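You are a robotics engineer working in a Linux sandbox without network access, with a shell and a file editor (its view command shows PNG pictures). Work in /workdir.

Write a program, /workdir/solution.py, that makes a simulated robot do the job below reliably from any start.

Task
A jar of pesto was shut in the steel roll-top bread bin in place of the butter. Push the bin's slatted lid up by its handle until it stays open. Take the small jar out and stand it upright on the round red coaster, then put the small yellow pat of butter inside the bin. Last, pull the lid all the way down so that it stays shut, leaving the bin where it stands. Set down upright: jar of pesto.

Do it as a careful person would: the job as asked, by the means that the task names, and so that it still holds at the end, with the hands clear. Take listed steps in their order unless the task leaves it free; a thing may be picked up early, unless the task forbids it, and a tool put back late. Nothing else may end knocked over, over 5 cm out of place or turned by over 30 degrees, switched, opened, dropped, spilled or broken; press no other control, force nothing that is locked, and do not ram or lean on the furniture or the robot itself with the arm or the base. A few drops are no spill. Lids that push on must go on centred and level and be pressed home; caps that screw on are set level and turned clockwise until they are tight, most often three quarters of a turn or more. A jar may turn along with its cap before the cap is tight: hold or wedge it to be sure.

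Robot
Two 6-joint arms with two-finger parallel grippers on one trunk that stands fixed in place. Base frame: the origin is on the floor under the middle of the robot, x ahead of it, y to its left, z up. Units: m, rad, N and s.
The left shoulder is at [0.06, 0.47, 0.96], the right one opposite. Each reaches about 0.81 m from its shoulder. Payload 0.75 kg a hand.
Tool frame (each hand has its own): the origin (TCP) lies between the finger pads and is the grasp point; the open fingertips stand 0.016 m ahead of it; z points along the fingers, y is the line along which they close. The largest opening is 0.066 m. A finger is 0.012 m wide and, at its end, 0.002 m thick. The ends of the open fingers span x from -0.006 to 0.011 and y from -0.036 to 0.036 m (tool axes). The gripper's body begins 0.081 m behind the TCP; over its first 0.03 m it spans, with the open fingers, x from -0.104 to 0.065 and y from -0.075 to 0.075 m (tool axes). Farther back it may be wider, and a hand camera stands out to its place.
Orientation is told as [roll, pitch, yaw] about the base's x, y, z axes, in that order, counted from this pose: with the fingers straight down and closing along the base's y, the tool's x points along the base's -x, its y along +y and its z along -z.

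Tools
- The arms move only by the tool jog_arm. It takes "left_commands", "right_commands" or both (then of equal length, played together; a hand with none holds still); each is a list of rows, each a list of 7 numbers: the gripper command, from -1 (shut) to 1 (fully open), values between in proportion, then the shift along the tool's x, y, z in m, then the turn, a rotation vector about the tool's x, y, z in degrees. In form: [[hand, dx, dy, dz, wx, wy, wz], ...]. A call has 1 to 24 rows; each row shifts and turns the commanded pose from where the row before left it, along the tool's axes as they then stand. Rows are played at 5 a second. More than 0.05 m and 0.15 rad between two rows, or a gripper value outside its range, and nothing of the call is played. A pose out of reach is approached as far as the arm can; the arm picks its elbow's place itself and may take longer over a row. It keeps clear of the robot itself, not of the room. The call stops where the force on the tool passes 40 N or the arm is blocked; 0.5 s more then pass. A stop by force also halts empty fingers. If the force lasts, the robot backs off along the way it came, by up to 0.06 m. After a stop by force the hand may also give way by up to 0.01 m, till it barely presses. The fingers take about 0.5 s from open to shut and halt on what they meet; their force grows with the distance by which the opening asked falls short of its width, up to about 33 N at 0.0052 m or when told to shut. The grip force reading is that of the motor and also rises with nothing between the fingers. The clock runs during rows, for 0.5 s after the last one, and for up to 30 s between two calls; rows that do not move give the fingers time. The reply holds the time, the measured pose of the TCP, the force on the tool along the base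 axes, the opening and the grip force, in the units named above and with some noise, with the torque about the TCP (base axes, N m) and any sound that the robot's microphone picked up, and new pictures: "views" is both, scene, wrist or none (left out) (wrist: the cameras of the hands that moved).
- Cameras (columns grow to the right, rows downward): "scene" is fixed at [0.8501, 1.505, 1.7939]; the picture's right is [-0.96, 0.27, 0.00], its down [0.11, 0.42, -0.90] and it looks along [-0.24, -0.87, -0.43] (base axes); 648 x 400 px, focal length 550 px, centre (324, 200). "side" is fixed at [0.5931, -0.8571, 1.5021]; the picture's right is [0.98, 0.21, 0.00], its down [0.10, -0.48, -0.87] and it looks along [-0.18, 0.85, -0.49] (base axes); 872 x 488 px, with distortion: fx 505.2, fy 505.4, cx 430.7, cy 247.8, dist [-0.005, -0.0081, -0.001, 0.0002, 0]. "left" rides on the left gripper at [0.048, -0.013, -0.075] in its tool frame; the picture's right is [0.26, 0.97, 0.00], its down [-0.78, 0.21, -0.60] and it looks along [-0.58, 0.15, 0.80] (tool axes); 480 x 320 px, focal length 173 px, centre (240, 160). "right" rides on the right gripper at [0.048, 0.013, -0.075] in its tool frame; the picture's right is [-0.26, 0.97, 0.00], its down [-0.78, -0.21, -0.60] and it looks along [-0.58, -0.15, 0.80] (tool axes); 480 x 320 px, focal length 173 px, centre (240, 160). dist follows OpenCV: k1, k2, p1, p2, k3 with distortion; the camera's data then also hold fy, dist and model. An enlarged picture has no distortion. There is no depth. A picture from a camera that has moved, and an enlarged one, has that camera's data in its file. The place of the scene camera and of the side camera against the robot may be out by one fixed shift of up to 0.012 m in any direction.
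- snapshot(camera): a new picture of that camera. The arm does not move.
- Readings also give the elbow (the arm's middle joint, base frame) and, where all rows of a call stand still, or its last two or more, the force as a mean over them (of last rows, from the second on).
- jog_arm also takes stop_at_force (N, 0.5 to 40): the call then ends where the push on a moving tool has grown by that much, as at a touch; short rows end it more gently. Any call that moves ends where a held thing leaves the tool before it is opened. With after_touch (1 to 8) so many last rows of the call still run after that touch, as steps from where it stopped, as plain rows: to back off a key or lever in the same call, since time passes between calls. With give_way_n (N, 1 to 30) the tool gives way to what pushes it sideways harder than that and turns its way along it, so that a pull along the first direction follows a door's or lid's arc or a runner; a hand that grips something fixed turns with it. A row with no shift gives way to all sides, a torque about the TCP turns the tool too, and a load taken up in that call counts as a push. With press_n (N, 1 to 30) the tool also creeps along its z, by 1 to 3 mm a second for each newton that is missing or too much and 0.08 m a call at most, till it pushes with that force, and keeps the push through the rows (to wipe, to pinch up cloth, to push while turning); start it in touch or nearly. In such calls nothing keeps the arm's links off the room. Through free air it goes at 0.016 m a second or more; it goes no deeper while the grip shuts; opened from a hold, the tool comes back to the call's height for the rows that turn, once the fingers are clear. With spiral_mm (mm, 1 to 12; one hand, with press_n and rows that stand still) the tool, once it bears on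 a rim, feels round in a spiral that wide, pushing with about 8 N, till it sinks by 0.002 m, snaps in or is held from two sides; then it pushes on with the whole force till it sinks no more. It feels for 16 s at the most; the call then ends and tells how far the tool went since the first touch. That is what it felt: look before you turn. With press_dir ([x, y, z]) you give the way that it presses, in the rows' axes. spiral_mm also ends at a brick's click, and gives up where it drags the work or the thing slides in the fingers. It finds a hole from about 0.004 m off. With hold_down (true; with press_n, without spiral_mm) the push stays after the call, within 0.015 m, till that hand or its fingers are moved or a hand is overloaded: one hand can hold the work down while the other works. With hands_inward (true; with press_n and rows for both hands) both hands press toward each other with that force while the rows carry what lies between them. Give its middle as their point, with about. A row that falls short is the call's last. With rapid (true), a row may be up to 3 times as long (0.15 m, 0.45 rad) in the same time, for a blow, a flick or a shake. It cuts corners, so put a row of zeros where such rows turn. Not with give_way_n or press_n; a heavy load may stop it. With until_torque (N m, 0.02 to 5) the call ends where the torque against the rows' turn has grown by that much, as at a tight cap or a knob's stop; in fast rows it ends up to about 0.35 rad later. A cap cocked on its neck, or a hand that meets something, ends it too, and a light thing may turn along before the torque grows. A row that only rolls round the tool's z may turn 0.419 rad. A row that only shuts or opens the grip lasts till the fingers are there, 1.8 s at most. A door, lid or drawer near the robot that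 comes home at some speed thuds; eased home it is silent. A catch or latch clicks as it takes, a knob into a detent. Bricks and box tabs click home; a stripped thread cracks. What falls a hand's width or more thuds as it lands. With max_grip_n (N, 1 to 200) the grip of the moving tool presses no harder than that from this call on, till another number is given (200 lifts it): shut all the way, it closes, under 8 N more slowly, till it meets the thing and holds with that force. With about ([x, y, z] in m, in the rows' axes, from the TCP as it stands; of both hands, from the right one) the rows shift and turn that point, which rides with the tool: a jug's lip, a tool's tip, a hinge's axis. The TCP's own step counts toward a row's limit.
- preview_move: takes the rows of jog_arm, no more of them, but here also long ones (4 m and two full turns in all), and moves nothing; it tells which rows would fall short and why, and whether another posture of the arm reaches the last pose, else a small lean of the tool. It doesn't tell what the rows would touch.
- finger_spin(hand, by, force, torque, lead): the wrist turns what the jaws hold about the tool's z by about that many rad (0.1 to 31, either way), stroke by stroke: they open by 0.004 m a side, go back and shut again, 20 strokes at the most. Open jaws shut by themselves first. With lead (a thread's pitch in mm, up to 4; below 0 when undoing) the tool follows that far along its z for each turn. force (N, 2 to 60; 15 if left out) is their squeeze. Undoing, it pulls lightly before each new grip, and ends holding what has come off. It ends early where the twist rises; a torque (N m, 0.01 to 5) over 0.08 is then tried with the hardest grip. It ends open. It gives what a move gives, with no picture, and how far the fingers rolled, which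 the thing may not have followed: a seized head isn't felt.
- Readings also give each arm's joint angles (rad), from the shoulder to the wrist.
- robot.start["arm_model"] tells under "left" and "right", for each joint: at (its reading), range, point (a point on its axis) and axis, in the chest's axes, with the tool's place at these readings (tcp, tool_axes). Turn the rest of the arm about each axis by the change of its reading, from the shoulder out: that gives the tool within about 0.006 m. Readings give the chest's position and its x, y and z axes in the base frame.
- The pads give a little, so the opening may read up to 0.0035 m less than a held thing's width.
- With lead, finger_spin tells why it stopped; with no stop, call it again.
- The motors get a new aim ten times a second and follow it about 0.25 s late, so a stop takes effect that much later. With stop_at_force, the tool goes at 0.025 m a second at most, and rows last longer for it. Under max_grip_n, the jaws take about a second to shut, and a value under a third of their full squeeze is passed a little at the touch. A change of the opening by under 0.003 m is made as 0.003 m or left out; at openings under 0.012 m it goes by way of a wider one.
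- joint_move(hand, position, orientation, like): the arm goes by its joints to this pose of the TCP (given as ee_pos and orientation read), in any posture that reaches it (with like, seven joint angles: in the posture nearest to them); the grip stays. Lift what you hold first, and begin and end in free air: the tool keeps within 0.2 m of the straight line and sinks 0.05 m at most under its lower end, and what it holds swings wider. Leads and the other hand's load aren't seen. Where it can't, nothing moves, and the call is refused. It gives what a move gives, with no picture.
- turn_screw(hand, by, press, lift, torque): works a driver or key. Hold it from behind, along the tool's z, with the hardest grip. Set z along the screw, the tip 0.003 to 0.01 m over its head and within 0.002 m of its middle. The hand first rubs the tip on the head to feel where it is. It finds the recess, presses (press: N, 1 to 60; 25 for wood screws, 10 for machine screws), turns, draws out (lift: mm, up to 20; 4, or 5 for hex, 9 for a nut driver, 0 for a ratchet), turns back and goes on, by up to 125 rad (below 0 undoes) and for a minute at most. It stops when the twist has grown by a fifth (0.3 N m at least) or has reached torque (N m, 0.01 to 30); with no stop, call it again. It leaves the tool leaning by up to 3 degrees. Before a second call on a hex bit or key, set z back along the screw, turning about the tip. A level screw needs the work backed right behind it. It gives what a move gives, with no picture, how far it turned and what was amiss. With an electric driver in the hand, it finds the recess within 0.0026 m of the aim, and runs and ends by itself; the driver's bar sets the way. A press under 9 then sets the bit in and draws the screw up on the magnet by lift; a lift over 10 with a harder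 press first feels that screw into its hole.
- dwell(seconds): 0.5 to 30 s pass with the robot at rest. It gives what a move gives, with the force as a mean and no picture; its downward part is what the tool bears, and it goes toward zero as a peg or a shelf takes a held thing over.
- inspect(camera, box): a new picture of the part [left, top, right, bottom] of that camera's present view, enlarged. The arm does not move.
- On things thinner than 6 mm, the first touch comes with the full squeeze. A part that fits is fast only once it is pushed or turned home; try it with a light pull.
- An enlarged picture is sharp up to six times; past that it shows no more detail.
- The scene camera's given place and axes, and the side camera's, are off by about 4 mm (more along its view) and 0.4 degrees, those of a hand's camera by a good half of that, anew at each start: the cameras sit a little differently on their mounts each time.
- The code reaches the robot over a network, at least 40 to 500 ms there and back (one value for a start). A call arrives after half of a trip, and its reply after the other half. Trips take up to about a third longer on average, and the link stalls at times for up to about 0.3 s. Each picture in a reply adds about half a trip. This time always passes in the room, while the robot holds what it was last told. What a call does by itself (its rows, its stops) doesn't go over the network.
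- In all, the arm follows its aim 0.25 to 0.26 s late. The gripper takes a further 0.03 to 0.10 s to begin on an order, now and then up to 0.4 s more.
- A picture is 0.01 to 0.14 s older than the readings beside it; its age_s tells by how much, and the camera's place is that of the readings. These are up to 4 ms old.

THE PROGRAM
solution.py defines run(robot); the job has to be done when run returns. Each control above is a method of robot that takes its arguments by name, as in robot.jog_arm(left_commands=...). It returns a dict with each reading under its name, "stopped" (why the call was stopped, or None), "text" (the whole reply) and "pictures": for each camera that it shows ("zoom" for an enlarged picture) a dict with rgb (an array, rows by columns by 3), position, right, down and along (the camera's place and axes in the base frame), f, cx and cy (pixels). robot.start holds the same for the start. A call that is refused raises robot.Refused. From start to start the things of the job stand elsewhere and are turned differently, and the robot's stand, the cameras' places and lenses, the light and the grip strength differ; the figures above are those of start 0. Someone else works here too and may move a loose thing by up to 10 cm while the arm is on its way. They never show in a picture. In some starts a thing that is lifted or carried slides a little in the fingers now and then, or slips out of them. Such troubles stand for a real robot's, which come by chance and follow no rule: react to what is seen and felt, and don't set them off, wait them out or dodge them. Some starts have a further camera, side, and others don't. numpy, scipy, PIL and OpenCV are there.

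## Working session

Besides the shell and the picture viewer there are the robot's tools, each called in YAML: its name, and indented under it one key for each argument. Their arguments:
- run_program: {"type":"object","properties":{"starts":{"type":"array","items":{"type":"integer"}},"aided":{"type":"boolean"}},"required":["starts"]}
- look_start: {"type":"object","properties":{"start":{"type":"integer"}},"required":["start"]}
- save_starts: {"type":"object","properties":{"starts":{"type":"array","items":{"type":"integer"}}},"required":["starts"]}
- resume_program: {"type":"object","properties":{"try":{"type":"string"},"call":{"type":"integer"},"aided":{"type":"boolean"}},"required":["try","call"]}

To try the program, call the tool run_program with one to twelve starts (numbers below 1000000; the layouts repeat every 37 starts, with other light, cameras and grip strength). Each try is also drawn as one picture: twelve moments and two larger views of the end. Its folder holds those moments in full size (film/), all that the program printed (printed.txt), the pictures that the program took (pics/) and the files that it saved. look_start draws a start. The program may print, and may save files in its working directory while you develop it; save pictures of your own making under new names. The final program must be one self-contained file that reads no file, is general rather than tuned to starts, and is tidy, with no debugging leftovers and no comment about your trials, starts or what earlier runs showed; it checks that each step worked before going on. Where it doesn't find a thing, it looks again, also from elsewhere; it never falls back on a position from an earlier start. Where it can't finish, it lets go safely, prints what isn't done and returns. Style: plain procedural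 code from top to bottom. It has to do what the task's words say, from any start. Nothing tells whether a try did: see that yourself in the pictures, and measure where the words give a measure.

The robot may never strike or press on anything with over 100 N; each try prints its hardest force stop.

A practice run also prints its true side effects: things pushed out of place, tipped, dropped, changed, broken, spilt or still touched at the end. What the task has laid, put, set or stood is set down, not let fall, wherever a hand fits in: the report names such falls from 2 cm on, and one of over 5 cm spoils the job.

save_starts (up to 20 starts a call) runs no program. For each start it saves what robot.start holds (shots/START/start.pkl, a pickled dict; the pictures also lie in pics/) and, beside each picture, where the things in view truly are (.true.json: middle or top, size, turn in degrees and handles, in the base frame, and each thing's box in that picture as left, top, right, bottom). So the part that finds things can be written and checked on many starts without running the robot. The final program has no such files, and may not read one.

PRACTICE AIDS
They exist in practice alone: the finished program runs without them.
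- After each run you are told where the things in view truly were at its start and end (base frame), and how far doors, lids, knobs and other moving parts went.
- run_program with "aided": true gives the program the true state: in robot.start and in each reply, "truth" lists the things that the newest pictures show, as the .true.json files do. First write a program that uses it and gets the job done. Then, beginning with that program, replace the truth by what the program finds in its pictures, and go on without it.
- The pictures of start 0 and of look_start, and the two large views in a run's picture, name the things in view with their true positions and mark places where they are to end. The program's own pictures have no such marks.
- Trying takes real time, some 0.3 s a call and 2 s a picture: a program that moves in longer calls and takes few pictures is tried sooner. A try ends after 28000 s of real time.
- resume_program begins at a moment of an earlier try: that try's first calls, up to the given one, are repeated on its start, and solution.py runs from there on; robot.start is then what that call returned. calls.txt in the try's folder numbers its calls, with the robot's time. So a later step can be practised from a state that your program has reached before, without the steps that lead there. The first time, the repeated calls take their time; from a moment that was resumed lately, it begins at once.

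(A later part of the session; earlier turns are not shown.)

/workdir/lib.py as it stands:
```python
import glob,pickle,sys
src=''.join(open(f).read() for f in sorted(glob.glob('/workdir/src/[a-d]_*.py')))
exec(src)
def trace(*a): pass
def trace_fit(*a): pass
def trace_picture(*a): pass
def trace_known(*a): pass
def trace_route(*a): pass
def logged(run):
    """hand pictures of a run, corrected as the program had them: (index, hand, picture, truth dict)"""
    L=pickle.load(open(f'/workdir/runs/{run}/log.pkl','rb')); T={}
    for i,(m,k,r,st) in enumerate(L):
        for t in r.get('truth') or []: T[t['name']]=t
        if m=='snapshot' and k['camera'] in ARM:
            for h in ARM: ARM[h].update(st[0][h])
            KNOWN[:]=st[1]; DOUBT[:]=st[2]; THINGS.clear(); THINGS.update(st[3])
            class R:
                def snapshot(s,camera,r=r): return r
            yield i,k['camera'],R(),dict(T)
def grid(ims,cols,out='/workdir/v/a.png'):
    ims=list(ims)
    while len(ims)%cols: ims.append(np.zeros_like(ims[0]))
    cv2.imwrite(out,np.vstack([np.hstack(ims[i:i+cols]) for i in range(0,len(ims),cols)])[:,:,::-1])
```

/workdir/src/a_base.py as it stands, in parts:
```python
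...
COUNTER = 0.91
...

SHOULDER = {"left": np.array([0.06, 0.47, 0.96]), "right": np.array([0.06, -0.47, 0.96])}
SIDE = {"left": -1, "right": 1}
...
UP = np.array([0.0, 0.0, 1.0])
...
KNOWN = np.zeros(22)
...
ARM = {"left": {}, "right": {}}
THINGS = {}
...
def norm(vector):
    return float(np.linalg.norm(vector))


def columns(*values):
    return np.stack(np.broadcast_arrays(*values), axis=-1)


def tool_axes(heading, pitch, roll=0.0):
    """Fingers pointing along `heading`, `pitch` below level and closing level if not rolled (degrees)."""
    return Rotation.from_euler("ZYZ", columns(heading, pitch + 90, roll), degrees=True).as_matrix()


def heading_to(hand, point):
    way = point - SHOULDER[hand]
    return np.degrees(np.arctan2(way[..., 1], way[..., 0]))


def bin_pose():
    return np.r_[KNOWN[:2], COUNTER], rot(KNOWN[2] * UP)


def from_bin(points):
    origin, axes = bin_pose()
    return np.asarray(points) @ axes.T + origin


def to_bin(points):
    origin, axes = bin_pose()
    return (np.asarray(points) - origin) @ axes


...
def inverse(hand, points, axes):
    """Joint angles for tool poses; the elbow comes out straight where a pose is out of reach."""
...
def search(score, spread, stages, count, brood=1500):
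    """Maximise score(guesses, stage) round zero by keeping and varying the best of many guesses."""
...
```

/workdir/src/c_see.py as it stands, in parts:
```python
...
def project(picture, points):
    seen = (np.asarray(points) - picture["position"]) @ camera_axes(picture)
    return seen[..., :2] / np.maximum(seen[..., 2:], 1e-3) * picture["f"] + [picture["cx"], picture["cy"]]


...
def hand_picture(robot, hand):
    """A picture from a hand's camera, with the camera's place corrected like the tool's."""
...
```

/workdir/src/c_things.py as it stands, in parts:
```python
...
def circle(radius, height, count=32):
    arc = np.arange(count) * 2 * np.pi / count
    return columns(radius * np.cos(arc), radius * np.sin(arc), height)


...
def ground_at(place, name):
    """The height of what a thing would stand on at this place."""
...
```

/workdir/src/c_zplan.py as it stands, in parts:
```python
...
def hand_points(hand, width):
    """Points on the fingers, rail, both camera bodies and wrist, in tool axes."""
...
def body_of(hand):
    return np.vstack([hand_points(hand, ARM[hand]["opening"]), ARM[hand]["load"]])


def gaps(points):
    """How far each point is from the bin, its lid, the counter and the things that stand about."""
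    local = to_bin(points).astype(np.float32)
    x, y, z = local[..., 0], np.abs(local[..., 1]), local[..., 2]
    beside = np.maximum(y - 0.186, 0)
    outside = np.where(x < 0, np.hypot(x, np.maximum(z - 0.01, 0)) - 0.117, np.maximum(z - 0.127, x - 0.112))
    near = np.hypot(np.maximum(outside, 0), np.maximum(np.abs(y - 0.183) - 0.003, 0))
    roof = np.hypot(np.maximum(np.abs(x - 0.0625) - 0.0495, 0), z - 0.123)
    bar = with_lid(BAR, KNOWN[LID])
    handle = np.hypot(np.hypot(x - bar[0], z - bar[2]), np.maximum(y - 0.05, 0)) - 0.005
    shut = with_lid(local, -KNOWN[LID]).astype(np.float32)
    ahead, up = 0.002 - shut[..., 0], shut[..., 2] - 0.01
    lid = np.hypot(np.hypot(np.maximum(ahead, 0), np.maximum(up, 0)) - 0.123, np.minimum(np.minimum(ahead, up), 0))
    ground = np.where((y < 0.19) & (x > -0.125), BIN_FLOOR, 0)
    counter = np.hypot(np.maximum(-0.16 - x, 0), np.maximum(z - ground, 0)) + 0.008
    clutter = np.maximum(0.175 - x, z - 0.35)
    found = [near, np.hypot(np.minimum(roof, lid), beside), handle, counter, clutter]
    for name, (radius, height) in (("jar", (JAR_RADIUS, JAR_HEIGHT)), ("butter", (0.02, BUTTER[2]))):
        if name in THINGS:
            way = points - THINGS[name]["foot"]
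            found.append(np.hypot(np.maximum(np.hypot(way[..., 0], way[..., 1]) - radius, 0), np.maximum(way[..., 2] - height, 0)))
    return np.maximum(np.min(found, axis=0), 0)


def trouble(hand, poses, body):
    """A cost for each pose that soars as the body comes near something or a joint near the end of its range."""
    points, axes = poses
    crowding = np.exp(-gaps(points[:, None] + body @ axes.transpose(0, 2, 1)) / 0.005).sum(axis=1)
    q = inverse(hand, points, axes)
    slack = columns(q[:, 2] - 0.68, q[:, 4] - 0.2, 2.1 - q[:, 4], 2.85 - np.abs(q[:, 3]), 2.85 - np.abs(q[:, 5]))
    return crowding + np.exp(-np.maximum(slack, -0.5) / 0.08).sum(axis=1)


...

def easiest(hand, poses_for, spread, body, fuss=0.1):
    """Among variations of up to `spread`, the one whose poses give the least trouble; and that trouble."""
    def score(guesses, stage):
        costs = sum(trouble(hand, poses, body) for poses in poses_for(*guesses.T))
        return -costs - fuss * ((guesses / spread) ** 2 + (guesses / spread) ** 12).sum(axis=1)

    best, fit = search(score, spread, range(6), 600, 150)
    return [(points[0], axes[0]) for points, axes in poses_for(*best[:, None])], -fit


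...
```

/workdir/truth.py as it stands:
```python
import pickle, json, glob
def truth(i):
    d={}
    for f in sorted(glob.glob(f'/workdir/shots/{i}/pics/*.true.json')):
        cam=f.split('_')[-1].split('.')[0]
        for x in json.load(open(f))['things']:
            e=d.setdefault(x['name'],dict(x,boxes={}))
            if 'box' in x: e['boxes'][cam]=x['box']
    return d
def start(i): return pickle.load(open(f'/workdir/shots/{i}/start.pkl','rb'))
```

View /workdir/v/a.png

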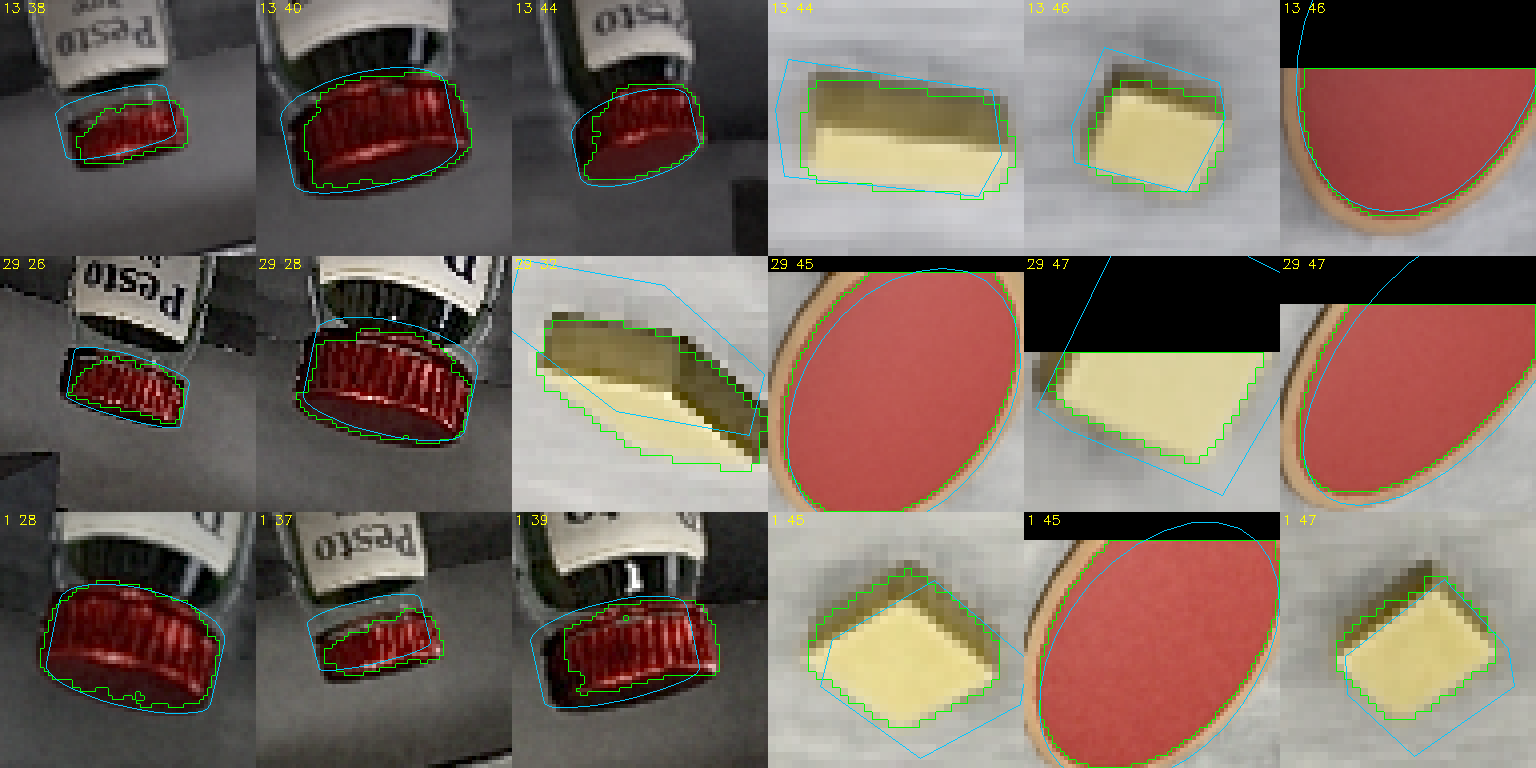

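```bash
cd /workdir && python3 - <<'E'
p='src/c_zplan.py'; s=open(p).read()
s=s.replace('''    counter = np.hypot(np.maximum(-0.16 - x, 0), np.maximum(z - ground, 0)) + 0.008
''','''    counter = np.hypot(np.maximum(-0.16 - x, 0), np.maximum(z - ground + 0.004, 0))
''')
s=s.replace('''def gaps(points):
    """How far each point is from the bin, its lid, the counter and the things that stand about."""''','''def gaps(points, ignored=None):
    """How far each point is from the bin, its lid, the counter and the things that stand about."""''')
s=s.replace("        if name in THINGS:\n            way","        if name in THINGS and name != ignored:\n            way")
s=s.replace("def trouble(hand, poses, body):","def trouble(hand, poses, body, ignored=None):")
s=s.replace("np.exp(-gaps(points[:, None] + body @ axes.transpose(0, 2, 1)) / 0.005)","np.exp(-gaps(points[:, None] + body @ axes.transpose(0, 2, 1), ignored) / 0.005)")
i=s.index("def easiest")
s=s[:i]+'''def easiest(cost_of, spread, fuss):
    """The variation of up to `spread` that costs least, where going to the limit of one costs `fuss`; and its cost."""
    def score(guesses, stage):
        return -cost_of(*guesses.T) - fuss * ((guesses / spread) ** 2 + (guesses / spread) ** 12).sum(axis=1) / 2

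    best, fit = search(score, np.array(spread), range(6), 600, 150)
    return best, -fit


def view_of(hand, target, distance, pitch, turn=0.0):
    """A pose near the one asked for, from which the hand's camera sees the target above the fingers."""
    def pose(farther, steeper, turned):
        axes = tool_axes(heading_to(hand, target) + turn + turned, pitch + steeper)
        sight = np.multiply.outer(distance + farther, [-0.25, 0, 0.97]) + [0.048, 0, -0.075]
        return target - np.einsum("...ij,...j->...i", axes, sight), axes

    body = body_of(hand)
    return pose(*easiest(lambda *change: trouble(hand, pose(*change), body), [0.1, 30, 40], 1.0)[0])


'''
open(p,'w').write(s)
E
cat > src/d_move.py <<'E'
# ---------------------------------------------------------------- carrying the jar and the butter

def hold_pose(name, foot, heading, pitch, back=0.0):
    """The tool's pose for holding a thing that stands at `foot`, or short of that by `back`."""
    axes = tool_axes(heading, pitch)
    return foot + HOLD[name]["height"] * UP - (HOLD[name]["pad"] + back) * axes[..., 2], axes


def hold_trouble(hand, name, foot, heading, pitch):
    body = hand_points(hand, HOLD[name]["opening"])
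    body = body[body[:, 2] < -0.02]
    return sum(trouble(hand, hold_pose(name, foot, heading, pitch, back), body, name) for back in (0.0, APPROACH))


def plan_carry(hand, name, thing, target, room):
    """The easiest headings and pitch for one hand to take a thing to within `room` of the target, and the cost."""
    def plan(steeper, first, last, x, y):
        heading = heading_to(hand, thing["foot"]) + first
        if name == "butter":
            skew = (heading - thing["heading"] + 45) % 90 - 45
            heading = heading - 0.8 * skew
        return {"pitch": HOLD[name]["pitch"] + steeper, "take": heading, "put": heading_to(hand, target) + last,
                "foot": target + columns(x * room[0], y * room[1], 0) @ bin_pose()[1].T}

    def cost_of(*change):
        way = plan(*change)
        return (hold_trouble(hand, name, thing["foot"], way["take"], way["pitch"])
                + hold_trouble(hand, name, way["foot"], way["put"], way["pitch"]))

    best, cost = easiest(cost_of, [15, 60, 60, 1, 1], 0.5)
    return dict(plan(*best), hand=hand, cost=cost)


E
python3 - <<'E'
p='/workdir/src/a_base.py'; s=open(p).read()
s=s.replace('''SHOULDER = {''','''# How each is held: the grip's height on it and place on the pads, the fingers' pitch and opening, the force.
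HOLD = {"jar": {"height": 0.042, "pad": -0.004, "pitch": 38, "opening": 0.066, "force": 20},
        "butter": {"height": 0.0105, "pad": 0.008, "pitch": 52, "opening": 0.056, "force": 4}}
APPROACH = 0.06

SHOULDER = {''')
open(p,'w').write(s)
E
cat > c15.py <<'E'
from lib import *
from truth import *
import time
def setup(i):
    T=truth(i); L=T['bread bin lid']; KNOWN[:]=0; KNOWN[:4]=*L['pivot'][:2],np.arctan2(-L['axis'][0],L['axis'][1]),np.radians(102)
    THINGS.clear()
    THINGS['coaster']=dict(foot=np.r_[T['cork coaster']['centre'][:2],COUNTER],heading=0)
    THINGS['butter']=dict(foot=np.r_[T['butter pat']['centre'][:2],COUNTER],heading=T['butter pat']['yaw'])
    THINGS['jar']=dict(foot=from_bin([-.048,-.07,.006]),heading=0)
def show(w,name,thing):
    h=w['hand']; body=hand_points(h,HOLD[name]['opening']); body=body[body[:,2]<-.02]; o=[]
    for f,hd in((thing['foot'],w['take']),(w['foot'],w['put'])):
        P=[hold_pose(name,f,hd,w['pitch'],b) for b in (0,.03,.06)]
        o.append('%4.0f g%2.0f e%.2f'%(hd,1000*min(gaps(p+body@A.T,name).min() for p,A in P),inverse(h,*P[0])[2]))
    return '%s %5.1f p%.0f %s > %s %s'%(h[0],min(w['cost'],999),w['pitch'],o[0],o[1],np.round(to_bin(w['foot'])[:2]*1000) if name=='butter' else '')
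if __name__=='__main__':
  for i in range(37):
    setup(i); t=time.time()
    tgt=THINGS['coaster']['foot']+UP*.005
    ws=sorted([plan_carry(h,'jar',THINGS['jar'],tgt,(0,0)) for h in ARM],key=lambda w:w['cost'])
    o=show(ws[0],'jar',THINGS['jar'])+' (%.0f)'%ws[1]['cost']
    THINGS['jar']['foot']=tgt
    ws=sorted([plan_carry(h,'butter',THINGS['butter'],from_bin([-.05,-.06,.006]),(.03,.07)) for h in ARM],key=lambda w:w['cost'])
    print('%2d'%i,o,'|',show(ws[0],'butter',THINGS['butter']),'%.1fs'%(time.time()-t))
E
python3 c15.py
```

```text
 0 r   0.5 p32   18 g13 e0.86 >   -5 g31 e1.12  (850) | r   0.6 p46   25 g24 e1.26 >   19 g16 e0.86 [-73. -77.] 0.5s
 1 l   1.1 p26   -5 g23 e1.57 >  -20 g12 e0.78  (31) | r   7.2 p42   37 g19 e1.48 >   32 g 0 e0.76 [ -76. -129.] 0.5s
 2 r   2.2 p24   26 g 6 e0.70 >    0 g19 e1.31  (851) | r   1.5 p41   64 g16 e1.70 >   21 g13 e0.79 [-79. -93.] 0.5s
 3 l   2.0 p24   -5 g19 e1.60 >  -40 g14 e0.68  (427) | r   6.1 p40  -16 g15 e1.12 >   33 g 0 e0.72 [ -78. -115.] 0.5s
 4 r   0.2 p39   10 g26 e1.18 >   46 g30 e1.29  (852) | r   0.2 p56   24 g30 e1.79 >   35 g19 e1.07 [-64. -44.] 0.5s
 5 r   2.2 p24   26 g 6 e0.70 >    7 g19 e1.81  (20) | r   2.3 p44    5 g22 e1.67 >   20 g10 e0.75 [ -79. -100.] 0.5s
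 6 r   0.2 p38    8 g24 e1.34 >  -10 g41 e2.09  (850) | r   0.1 p52   38 g27 e2.22 >   33 g20 e1.27 [-58. -39.] 0.5s
 7 r   0.2 p39   11 g24 e1.19 >   -3 g40 e1.40  (851) | r   0.2 p56   -1 g30 e1.97 >   40 g19 e1.07 [-63. -41.] 0.5s
 8 r   2.5 p25   18 g 5 e0.70 >   58 g20 e1.32  (455) | r   1.9 p41   45 g16 e2.09 >   13 g11 e0.77 [-78. -95.] 0.5s
 9 r   0.7 p29   22 g11 e0.81 >   63 g26 e1.71  (15) | r   0.9 p44   84 g21 e1.57 >   19 g15 e0.85 [-75. -88.] 0.5s
10 r   0.2 p39   11 g25 e1.19 >   53 g36 e1.63  (851) | r   0.1 p52   53 g27 e2.10 >   30 g21 e1.11 [-58. -44.] 0.5s
11 l   1.1 p31  -10 g30 e1.75 >   -4 g 9 e0.84  (5) | r   2.6 p40   54 g15 e2.16 >   25 g 9 e0.72 [-79. -97.] 0.5s
12 r   0.5 p30   24 g13 e0.85 >   59 g27 e1.58  (433) | r   0.7 p45   79 g23 e1.61 >   39 g15 e0.85 [-74. -55.] 0.5s
13 r   0.2 p36   14 g26 e1.45 >   55 g37 e2.03  (851) | r   0.1 p52   50 g27 e1.30 >   40 g20 e1.30 [-58. -35.] 0.5s
14 r   0.7 p29   20 g11 e0.82 >   52 g26 e1.53  (850) | r   0.8 p43   32 g20 e1.61 >   36 g16 e0.83 [-74. -52.] 0.5s
15 r   0.2 p39   11 g30 e1.24 >   45 g41 e1.40  (851) | r   0.1 p53   -7 g28 e2.02 >   33 g21 e1.17 [-59. -45.] 0.5s
16 r   0.2 p39   12 g25 e1.21 >   59 g24 e1.85  (438) | r   0.2 p54   42 g28 e2.07 >   33 g20 e1.10 [-60. -44.] 0.6s
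17 r   5.0 p23   33 g 2 e0.67 >    4 g17 e1.74  (15) | r  12.5 p43   34 g 0 e1.39 >   41 g 0 e0.68 [-77. -81.] 0.5s
18 r   0.7 p29   20 g11 e0.81 >   63 g26 e1.44  (442) | r   0.9 p45   89 g23 e1.37 >   16 g15 e0.86 [-75. -94.] 0.5s
19 r   4.9 p23   33 g 2 e0.67 >    2 g18 e1.61  (427) | r   2.6 p39   88 g14 e1.07 >   25 g 9 e0.74 [-78. -97.] 0.5s
20 r   0.2 p38   11 g24 e1.20 >   -9 g41 e1.94  (850) | r   0.4 p51   63 g14 e1.09 >   22 g22 e1.11 [-56. -53.] 0.5s
21 r   0.2 p39   11 g24 e1.19 >   45 g42 e1.43  (851) | r   0.2 p56   18 g30 e1.87 >   35 g19 e1.07 [-63. -43.] 0.5s
22 r   0.2 p39    6 g23 e1.15 >   52 g41 e1.65  (851) | r   0.2 p52    5 g28 e2.01 >   28 g21 e1.10 [-59. -42.] 0.5s
23 r   4.9 p23   33 g 2 e0.67 >   11 g17 e1.50  (17) | r   2.4 p39   75 g13 e1.77 >   25 g10 e0.74 [-80. -96.] 0.5s
24 r   0.7 p28   21 g11 e0.83 >   56 g25 e1.81  (850) | r   0.8 p42  -19 g19 e1.78 >   33 g12 e0.85 [-73. -57.] 0.5s
25 r   0.4 p35   15 g14 e0.89 >   -1 g35 e1.63  (850) | r   0.6 p48   18 g14 e1.49 >   31 g19 e0.88 [-65. -52.] 0.5s
26 r   0.7 p29   21 g11 e0.82 >   59 g26 e1.67  (433) | r   0.8 p42  -18 g19 e1.99 >   31 g14 e0.83 [-74. -57.] 0.5s
27 r   0.7 p28   24 g11 e0.81 >   64 g25 e1.81  (4) | r   0.9 p44   37 g21 e1.84 >   38 g12 e0.81 [-74. -56.] 0.5s
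28 r   0.2 p39   10 g25 e1.19 >   53 g42 e1.58  (851) | r   0.2 p52  -63 g28 e1.88 >   26 g22 e1.12 [-59. -50.] 0.5s
29 l   0.2 p39   -5 g36 e1.78 >  -22 g23 e1.00  (430) | r   6.9 p41   73 g16 e1.83 >   43 g 0 e0.85 [ -72. -141.] 0.5s
30 r   0.3 p34   24 g16 e0.88 >   54 g25 e1.21  (459) | r   0.5 p46  107 g23 e1.21 >   42 g20 e0.88 [-67. -47.] 0.5s
31 r   0.2 p38    9 g26 e1.20 >   46 g30 e1.25  (851) | r   0.1 p52   56 g27 e1.54 >   32 g21 e1.11 [-58. -42.] 0.5s
32 l   1.1 p29   -9 g28 e1.91 >    8 g 9 e0.89  (430) | r   8.4 p42   54 g18 e1.74 >   37 g 0 e0.74 [ -72. -138.] 0.5s
33 r   0.2 p39   11 g23 e1.20 >   49 g43 e1.53  (851) | r   0.1 p52  -10 g28 e1.58 >   32 g21 e1.10 [-59. -41.] 0.5s
34 r   0.7 p29   21 g10 e0.83 >   56 g25 e1.36  (851) | r   0.9 p44   86 g21 e1.32 >   16 g15 e0.85 [-74. -89.] 0.5s
35 r   0.7 p29   20 g11 e0.82 >   -0 g26 e1.59  (850) | r   0.9 p44   87 g21 e1.69 >   17 g16 e0.85 [-75. -87.] 0.5s
36 r   0.4 p31   18 g13 e0.88 >    0 g29 e1.80  (850) | r   6.7 p56   -0 g 0 e0.93 >   19 g 9 e0.75 [-79. -96.] 0.5s
```

```bash
cd /workdir && python3 - <<'E'
p='src/c_zplan.py'; s=open(p).read()
s=s.replace("crowding = np.exp(-gaps(points[:, None] + body @ axes.transpose(0, 2, 1), ignored) / 0.005).sum(axis=1)","crowding = 4 * np.exp(-gaps(points[:, None] + body @ axes.transpose(0, 2, 1), ignored) / 0.0035).sum(axis=1)")
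s=s.replace("q[:, 2] - 0.68","q[:, 2] - 0.72")
open(p,'w').write(s)
p='src/d_move.py'; s=open(p).read()
i=s.index("def plan_carry")
s=s[:i]+'''def plan_leg(hand, name, thing, target, room):
    """The easiest way for one hand to take a thing to within `room` of the target: its poses' terms and a cost."""
    def plan(steeper, first, last, tilt, x, y):
        heading, pitch = heading_to(hand, thing["foot"]) + first, HOLD[name]["pitch"] + steeper
        if name == "butter":
            heading = heading - 0.8 * ((heading - thing["heading"] + 45) % 90 - 45)
        foot = target + columns(x * room[0], y * room[1], 0) @ bin_pose()[1].T
        return (thing["foot"], heading, pitch), (foot, heading_to(hand, target) + last, pitch + tilt * HOLD[name]["tilt"])

    best, cost = easiest(lambda *change: sum(hold_trouble(hand, name, *terms) for terms in plan(*change)), [15, 60, 60, 1, 1, 1], 0.5)
    take, put = plan(*best)
    return {"hand": hand, "take": take, "put": put, "cost": cost}


def next_leg(name, target, room):
    """The first leg of the easiest way to the target: straight there, or to a spot where the other hand takes over."""
    thing = THINGS[name]
    legs = [plan_leg(hand, name, thing, target, room) for hand in ARM]
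    if min(leg["cost"] for leg in legs) > 1.5:
        for y in (-0.08, -0.11, -0.235, -0.26, -0.29):
            foot = from_bin([-0.085, y, 0])
            if all(norm((foot - other["foot"])[:2]) > (0.025 if key == name else 0.075) for key, other in THINGS.items()):
                foot[2] = ground_at(foot, name)
                for hand, partner in (("left", "right"), ("right", "left")):
                    leg = plan_leg(hand, name, thing, foot, (0, 0))
                    turned = thing["heading"] + leg["put"][1] - leg["take"][1]
                    rest = plan_leg(partner, name, {"foot": foot, "heading": turned}, target, room)
                    legs.append(dict(leg, cost=leg["cost"] + rest["cost"] + 0.7, rest=rest))
    return min(legs, key=lambda leg: leg["cost"])


'''
open(p,'w').write(s)
p='src/a_base.py'; s=open(p).read()
s=s.replace('"pitch": 38, ','"pitch": 38, "tilt": 0, ').replace('"pitch": 52, ','"pitch": 52, "tilt": 16, ')
open(p,'w').write(s)
p='c15.py'; s=open(p).read()
i=s.index("def show")
s=s[:i]+'''def show(w,name):
    h=w['hand']; body=hand_points(h,HOLD[name]['opening']); body=body[body[:,2]<-.02]; o=[]
    for f,hd,pt in(w['take'],w['put']):
        P=[hold_pose(name,f,hd,pt,b) for b in (0,.03,.06)]
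        o.append('%3.0f/%2.0f g%2.0f e%.2f'%(hd,pt,1000*min(gaps(p+body@A.T,name).min() for p,A in P),inverse(h,*P[0])[2]))
    return '%s %4.1f %s > %s %s'%(h[0],min(w['cost'],999),o[0],o[1],np.round(to_bin(w['put'][0])[:2]*1000).astype(int) if name=='butter' or 'rest' in w else '')+(' THEN '+show(w['rest'],name) if 'rest' in w else '')
if __name__=='__main__':
  for i in map(int,sys.argv[1:]):
    setup(i); t=time.time()
    tgt=THINGS['coaster']['foot']+UP*.005
    o=show(next_leg('jar',tgt,(0,0)),'jar')
    THINGS['jar']['foot']=tgt
    print('%2d'%i,o,'|',show(next_leg('butter',from_bin([-.055,-.06,.006]),(.03,.07)),'butter'),'%.1fs'%(time.time()-t))
'''
open(p,'w').write(s)
E
python3 c15.py 0 1 2 3 5 8 9 11 14 17 19 20 23 27 29 32 36
```

```text
 0 r  0.5  16/28 g15 e0.90 >  -6/28 g24 e1.16  | r  0.4  21/49 g25 e1.24 >  20/43 g19 e0.94 [-74 -72] 0.4s
 1 l  1.3  -7/25 g21 e1.61 > -19/25 g12 e0.79  | r  3.5 -49/42 g18 e0.89 >  27/31 g10 e0.71 [-83 -93] 1.4s
 2 l  1.2 -15/40 g29 e1.30 > -15/40 g43 e1.40 [-85 -80] THEN r  0.4  25/31 g19 e0.88 >   2/31 g26 e1.26  | r  0.9  58/46 g23 e1.68 >  21/37 g17 e0.86 [-81 -89] 2.4s
 3 l  2.7  -1/23 g18 e1.56 > -40/23 g14 e0.70  | r  3.8 -15/39 g13 e1.15 >  28/32 g 8 e0.70 [-84 -95] 3.2s
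 5 l  1.2 -15/40 g29 e1.30 > -15/40 g43 e1.40 [-85 -80] THEN r  0.4  24/28 g21 e0.91 >   8/28 g26 e1.78  | r  1.0  13/48 g25 e1.61 >  20/37 g16 e0.84 [-79 -90] 1.4s
 8 l  1.2 -13/30 g28 e1.55 > -34/30 g18 e0.89 [ -85 -290] THEN r  0.1  70/39 g38 e1.84 >  53/39 g43 e1.18  | r  1.2  43/49 g25 e2.01 >  13/36 g15 e0.85 [-81 -92] 2.7s
 9 r  0.9  22/27 g11 e0.84 >  63/27 g23 e1.74  | r  0.8 -78/48 g25 e1.36 >  39/40 g19 e0.89 [-78 -47] 0.4s
11 l  1.3 -12/26 g23 e1.81 >  -2/26 g10 e0.85  | r  1.8  50/40 g14 e2.18 >  25/35 g13 e0.80 [-82 -90] 1.4s
14 r  0.8  20/27 g11 e0.84 >  49/27 g23 e1.58  | r  0.6  30/47 g24 e1.57 >  16/41 g18 e0.94 [-78 -92] 0.5s
17 l  1.1 -10/31 g31 e1.74 > -24/31 g20 e0.94 [ -85 -290] THEN r  0.1  16/41 g42 e1.66 >   9/41 g45 e1.62  | r 15.4  20/66 g 0 e0.84 >  22/47 g 1 e0.65 [ -85 -110] THEN l  0.1 -59/53 g28 e1.61 > -27/53 g20 e1.66 [-60 -68] 5.2s
19 l  1.1 -10/31 g31 e1.74 > -24/31 g20 e0.94 [ -85 -290] THEN r  0.1  70/38 g36 e1.69 >  58/38 g41 e1.49  | r  1.7   2/41 g16 e1.71 >  23/34 g15 e0.81 [-82 -93] 5.1s
20 r  0.2  12/38 g22 e1.22 >  48/38 g41 e1.93  | r  0.3  64/52 g15 e1.07 >  33/53 g24 e1.14 [-62 -46] 0.5s
23 l  1.1 -10/31 g31 e1.74 > -24/31 g20 e0.94 [ -85 -290] THEN r  0.1  69/40 g39 e1.67 >  60/40 g44 e1.31  | r  1.5  -9/43 g20 e1.88 >  21/33 g13 e0.83 [-81 -97] 5.3s
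27 r  0.9  23/26 g12 e0.83 >  12/26 g22 e1.84  | r  0.6  35/49 g25 e1.79 >  39/40 g15 e0.89 [-77 -52] 0.5s
29 l  0.2  -4/36 g38 e1.81 > -22/36 g22 e1.05  | r 10.8  -8/40 g20 e1.71 >  25/26 g 0 e0.68 [ -85 -110] THEN l  0.1 -65/50 g25 e1.75 > -12/51 g24 e1.78 [-56 -64] 1.4s
32 l  1.4  -7/27 g24 e1.91 >   9/27 g10 e0.88  | r 10.8  52/41 g16 e1.76 >  25/26 g 0 e0.69 [ -85 -110] THEN l  0.1 -60/52 g27 e1.76 > -17/53 g22 e1.76 [-60 -73] 1.5s
36 r  0.5  16/28 g15 e0.89 >  -2/28 g25 e1.81  | r 12.1  -0/61 g 0 e0.79 >  21/52 g12 e0.82 [-77 -85] 2.4s
```

```bash
cd /workdir && python3 - <<'E'
import pickle,glob,numpy as np
rows=[]
for f in sorted(glob.glob('runs/*/log.pkl')):
    L=pickle.load(open(f,'rb'))
    for e in L:
        m,k,r=e[:3]
        if m!='jog_arm': continue
        for h in('left','right'):
            if h+'_commands' in k:
                q=r[h+'_joint angles'] if h+'_joint angles' in r else r.get(h+'_joint_angles')
                F=np.linalg.norm(r[h+'_wrist_force'])
                rows.append((q[3],F))
                if r['stopped']: print(f[5:18],h,'q %.2f F %.0f'%(q[3],F),len(k[h+'_commands']),r['stopped'][:110])
rows=np.array(rows)
for a in np.arange(.2,2.2,.1):
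    s=rows[(rows[:,0]>a)&(rows[:,0]<=a+.1),1]
    if len(s): print('%.1f n%d med %.1f max %.1f'%(a,len(s),np.median(s),s.max()))
E
cat > c16.py <<'E'
from lib import *
ims=[]
for run,idx in (('010_start13',(31,42)),('010_start29',(30,41)),('010_start1',(30,41))):
    for i,hand,R,T in logged(run):
        if i in idx:
            p=hand_picture(R,hand); im=cv2.resize((255*(p['rgb']/255.)**.7).astype(np.uint8),None,fx=3,fy=3,interpolation=cv2.INTER_CUBIC)
            for x,c in((-.116,(255,0,0)),(-.14,(0,255,0)),(-.16,(0,200,255))):
                for y in np.arange(-.4,.3,.02):
                    u=project(p,from_bin([x,y,0]))*3
                    if np.abs(u).max()<3000: cv2.circle(im,tuple(u.astype(int)),2,c,-1)
            ims.append(im[60:460,330:1130])
grid(ims,2)
E
python3 c16.py
```

```text
Traceback (most recent call last):
  File "<stdin>", line 6, in <module>
KeyError: slice(None, 3, None)
```

View /workdir/v/a.png

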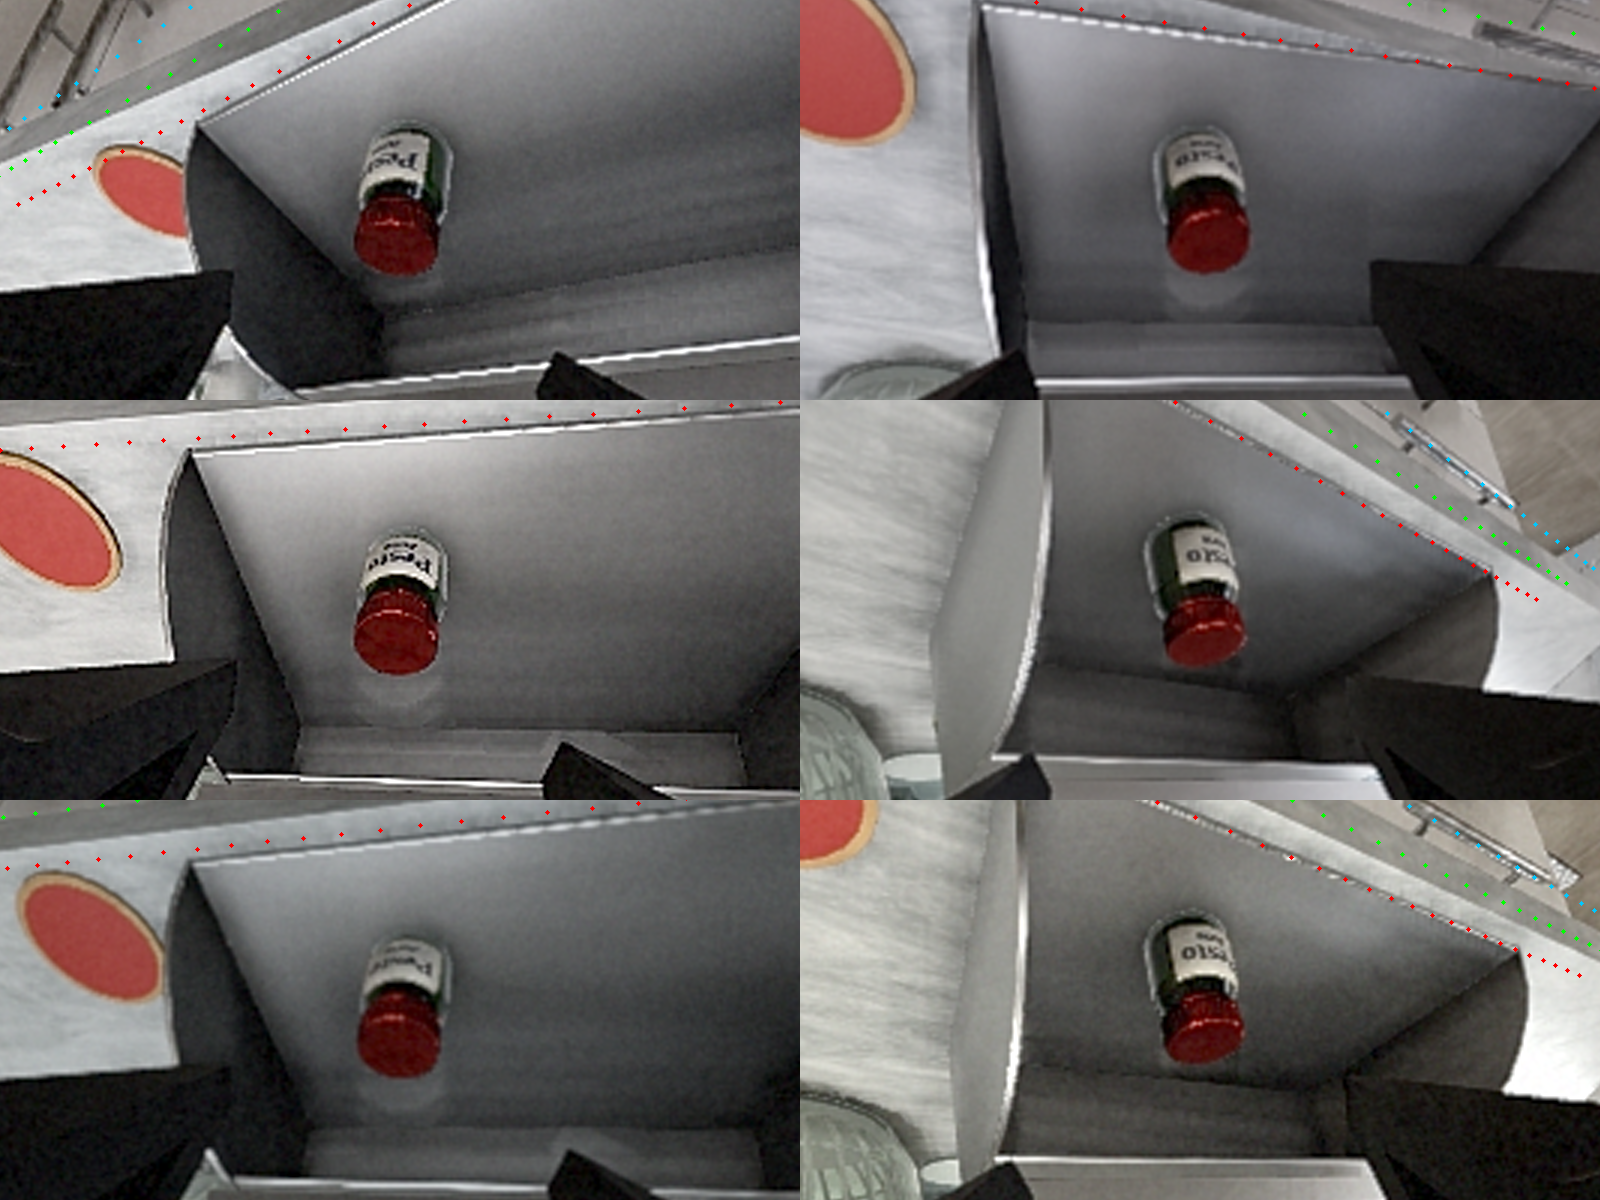

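```bash
cd /workdir && python3 - <<'E'
import pickle,glob,numpy as np
rows=[]
for f in sorted(glob.glob('runs/*/log.pkl')):
    L=pickle.load(open(f,'rb'))
    for e in L:
        if isinstance(e,dict): continue
        m,k,r=e[:3]
        if m!='jog_arm': continue
        for h in('left','right'):
            if h+'_commands' in k:
                q=r[h+'_joint angles'] if h+'_joint angles' in r else r.get(h+'_joint_angles')
                F=np.linalg.norm(r[h+'_wrist_force'])
                rows.append((q[3],F))
                if r['stopped']: print(f[5:18],h,'q %.2f F %.0f'%(q[3],F),len(k[h+'_commands']),r['stopped'][:110])
rows=np.array(rows)
for a in np.arange(.2,2.2,.1):
    s=rows[(rows[:,0]>a)&(rows[:,0]<=a+.1),1]
    if len(s): print('%.1f n%d med %.1f max %.1f'%(a,len(s),np.median(s),s.max()))
L=pickle.load(open('runs/010_start13/log.pkl','rb'))
print([e[2]['text'] for e in L if e[0]=='jog_arm'][8]); print(L[6][2].keys())
E
```

```text
Traceback (most recent call last):
  File "<stdin>", line 7, in <module>
ValueError: not enough values to unpack (expected 3, got 2)
```

```bash
cd /workdir && python3 - <<'E'
import pickle,glob,numpy as np
rows=[]
for f in sorted(glob.glob('runs/*/log.pkl')):
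    L=pickle.load(open(f,'rb'))
    for e in L:
        if isinstance(e,dict) or len(e)<3: continue
        m,k,r=e[:3]
        if m!='jog_arm': continue
        for h in('left','right'):
            if h+'_commands' in k:
                q=r[h+'_joint angles'] if h+'_joint angles' in r else r.get(h+'_joint_angles')
                F=np.linalg.norm(r[h+'_wrist_force'])
                rows.append((q[3],F))
                if r['stopped']: print(f[5:18],h,'q %.2f F %.0f'%(q[3],F),len(k[h+'_commands']),r['stopped'][:110])
rows=np.array(rows)
for a in np.arange(.2,2.2,.1):
    s=rows[(rows[:,0]>a)&(rows[:,0]<=a+.1),1]
    if len(s): print('%.1f n%d med %.1f max %.1f'%(a,len(s),np.median(s),s.max()))
L=pickle.load(open('runs/010_start13/log.pkl','rb'))
print([e[2]['text'] for e in L if e[0]=='jog_arm'][8]); print(L[6][2].keys())
E
```

```text
010_start1/lo left q 1.35 F 1 11 stopped in row 3 (left hand): the held thing left the tool; the commanded pose is now the measured one
0.2 n4 med 4.2 max 7.3
0.8 n5 med 24.9 max 32.1
0.9 n22 med 22.4 max 28.7
1.0 n15 med 24.4 max 28.6
1.1 n17 med 20.9 max 28.5
1.2 n13 med 19.7 max 23.9
1.3 n16 med 18.3 max 24.7
1.4 n17 med 16.7 max 20.9
1.5 n39 med 14.3 max 19.7
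1.6 n17 med 15.4 max 19.5
1.7 n15 med 15.2 max 17.5
1.8 n18 med 14.0 max 19.7
1.9 n4 med 8.8 max 14.1
2.0 n9 med 13.8 max 16.3
2.1 n10 med 10.3 max 15.4
time_s: 38.8
left_ee_pos: [0.373, 0.0051, 1.0066]
left_orientation: [1.248, -0.157, -2.044]
left_wrist_force: [0.8, 1.0, -12.7]
left_ft_torque: [0.06, -0.29, 0.25]
left_opening: 0.0058
left_grasp_force: 6.2
left_joint angles: [1.189, 0.298, 0.0, 1.836, -1.796, 0.646, 0.684]
left_elbow: [0.114, 0.3349, 1.2291]
right_ee_pos: [0.301, -0.4777, 1.1594]
right_orientation: [-0.023, 0.01, -0.023]
right_wrist_force: [-3.5, 0.7, -1.6]
right_ft_torque: [0.0, -0.1, -0.03]
right_opening: 0.066
right_grasp_force: 0.2
right_joint angles: [-0.012, -0.33, 0.0, 1.576, -0.024, 1.908, 0.002]
right_elbow: [0.019, -0.4699, 1.2631]
left joints allow a turn about the tool's z of: [3.665, -2.269]
chest position: [0.0001, 0.0001, 0.9601]
chest axes: [[1.0, 0.0, -0.0001], [0.0, 1.0, -0.0001], [0.0001, 0.0001, 1.0]]
dict_keys(['stopped', 'text', 'time_s', 'left_ee_pos', 'left_orientation', 'left_wrist_force', 'left_ft_torque', 'left_opening', 'left_grasp_force', 'left_joint angles', 'left_elbow', 'right_ee_pos', 'right_orientation', 'right_wrist_force', 'right_ft_torque', 'right_opening', 'right_grasp_force', 'right_joint angles', 'right_elbow', "left joints allow a turn about the tool's z of", 'chest position', 'chest axes', 'truth', 'pictures'])
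```

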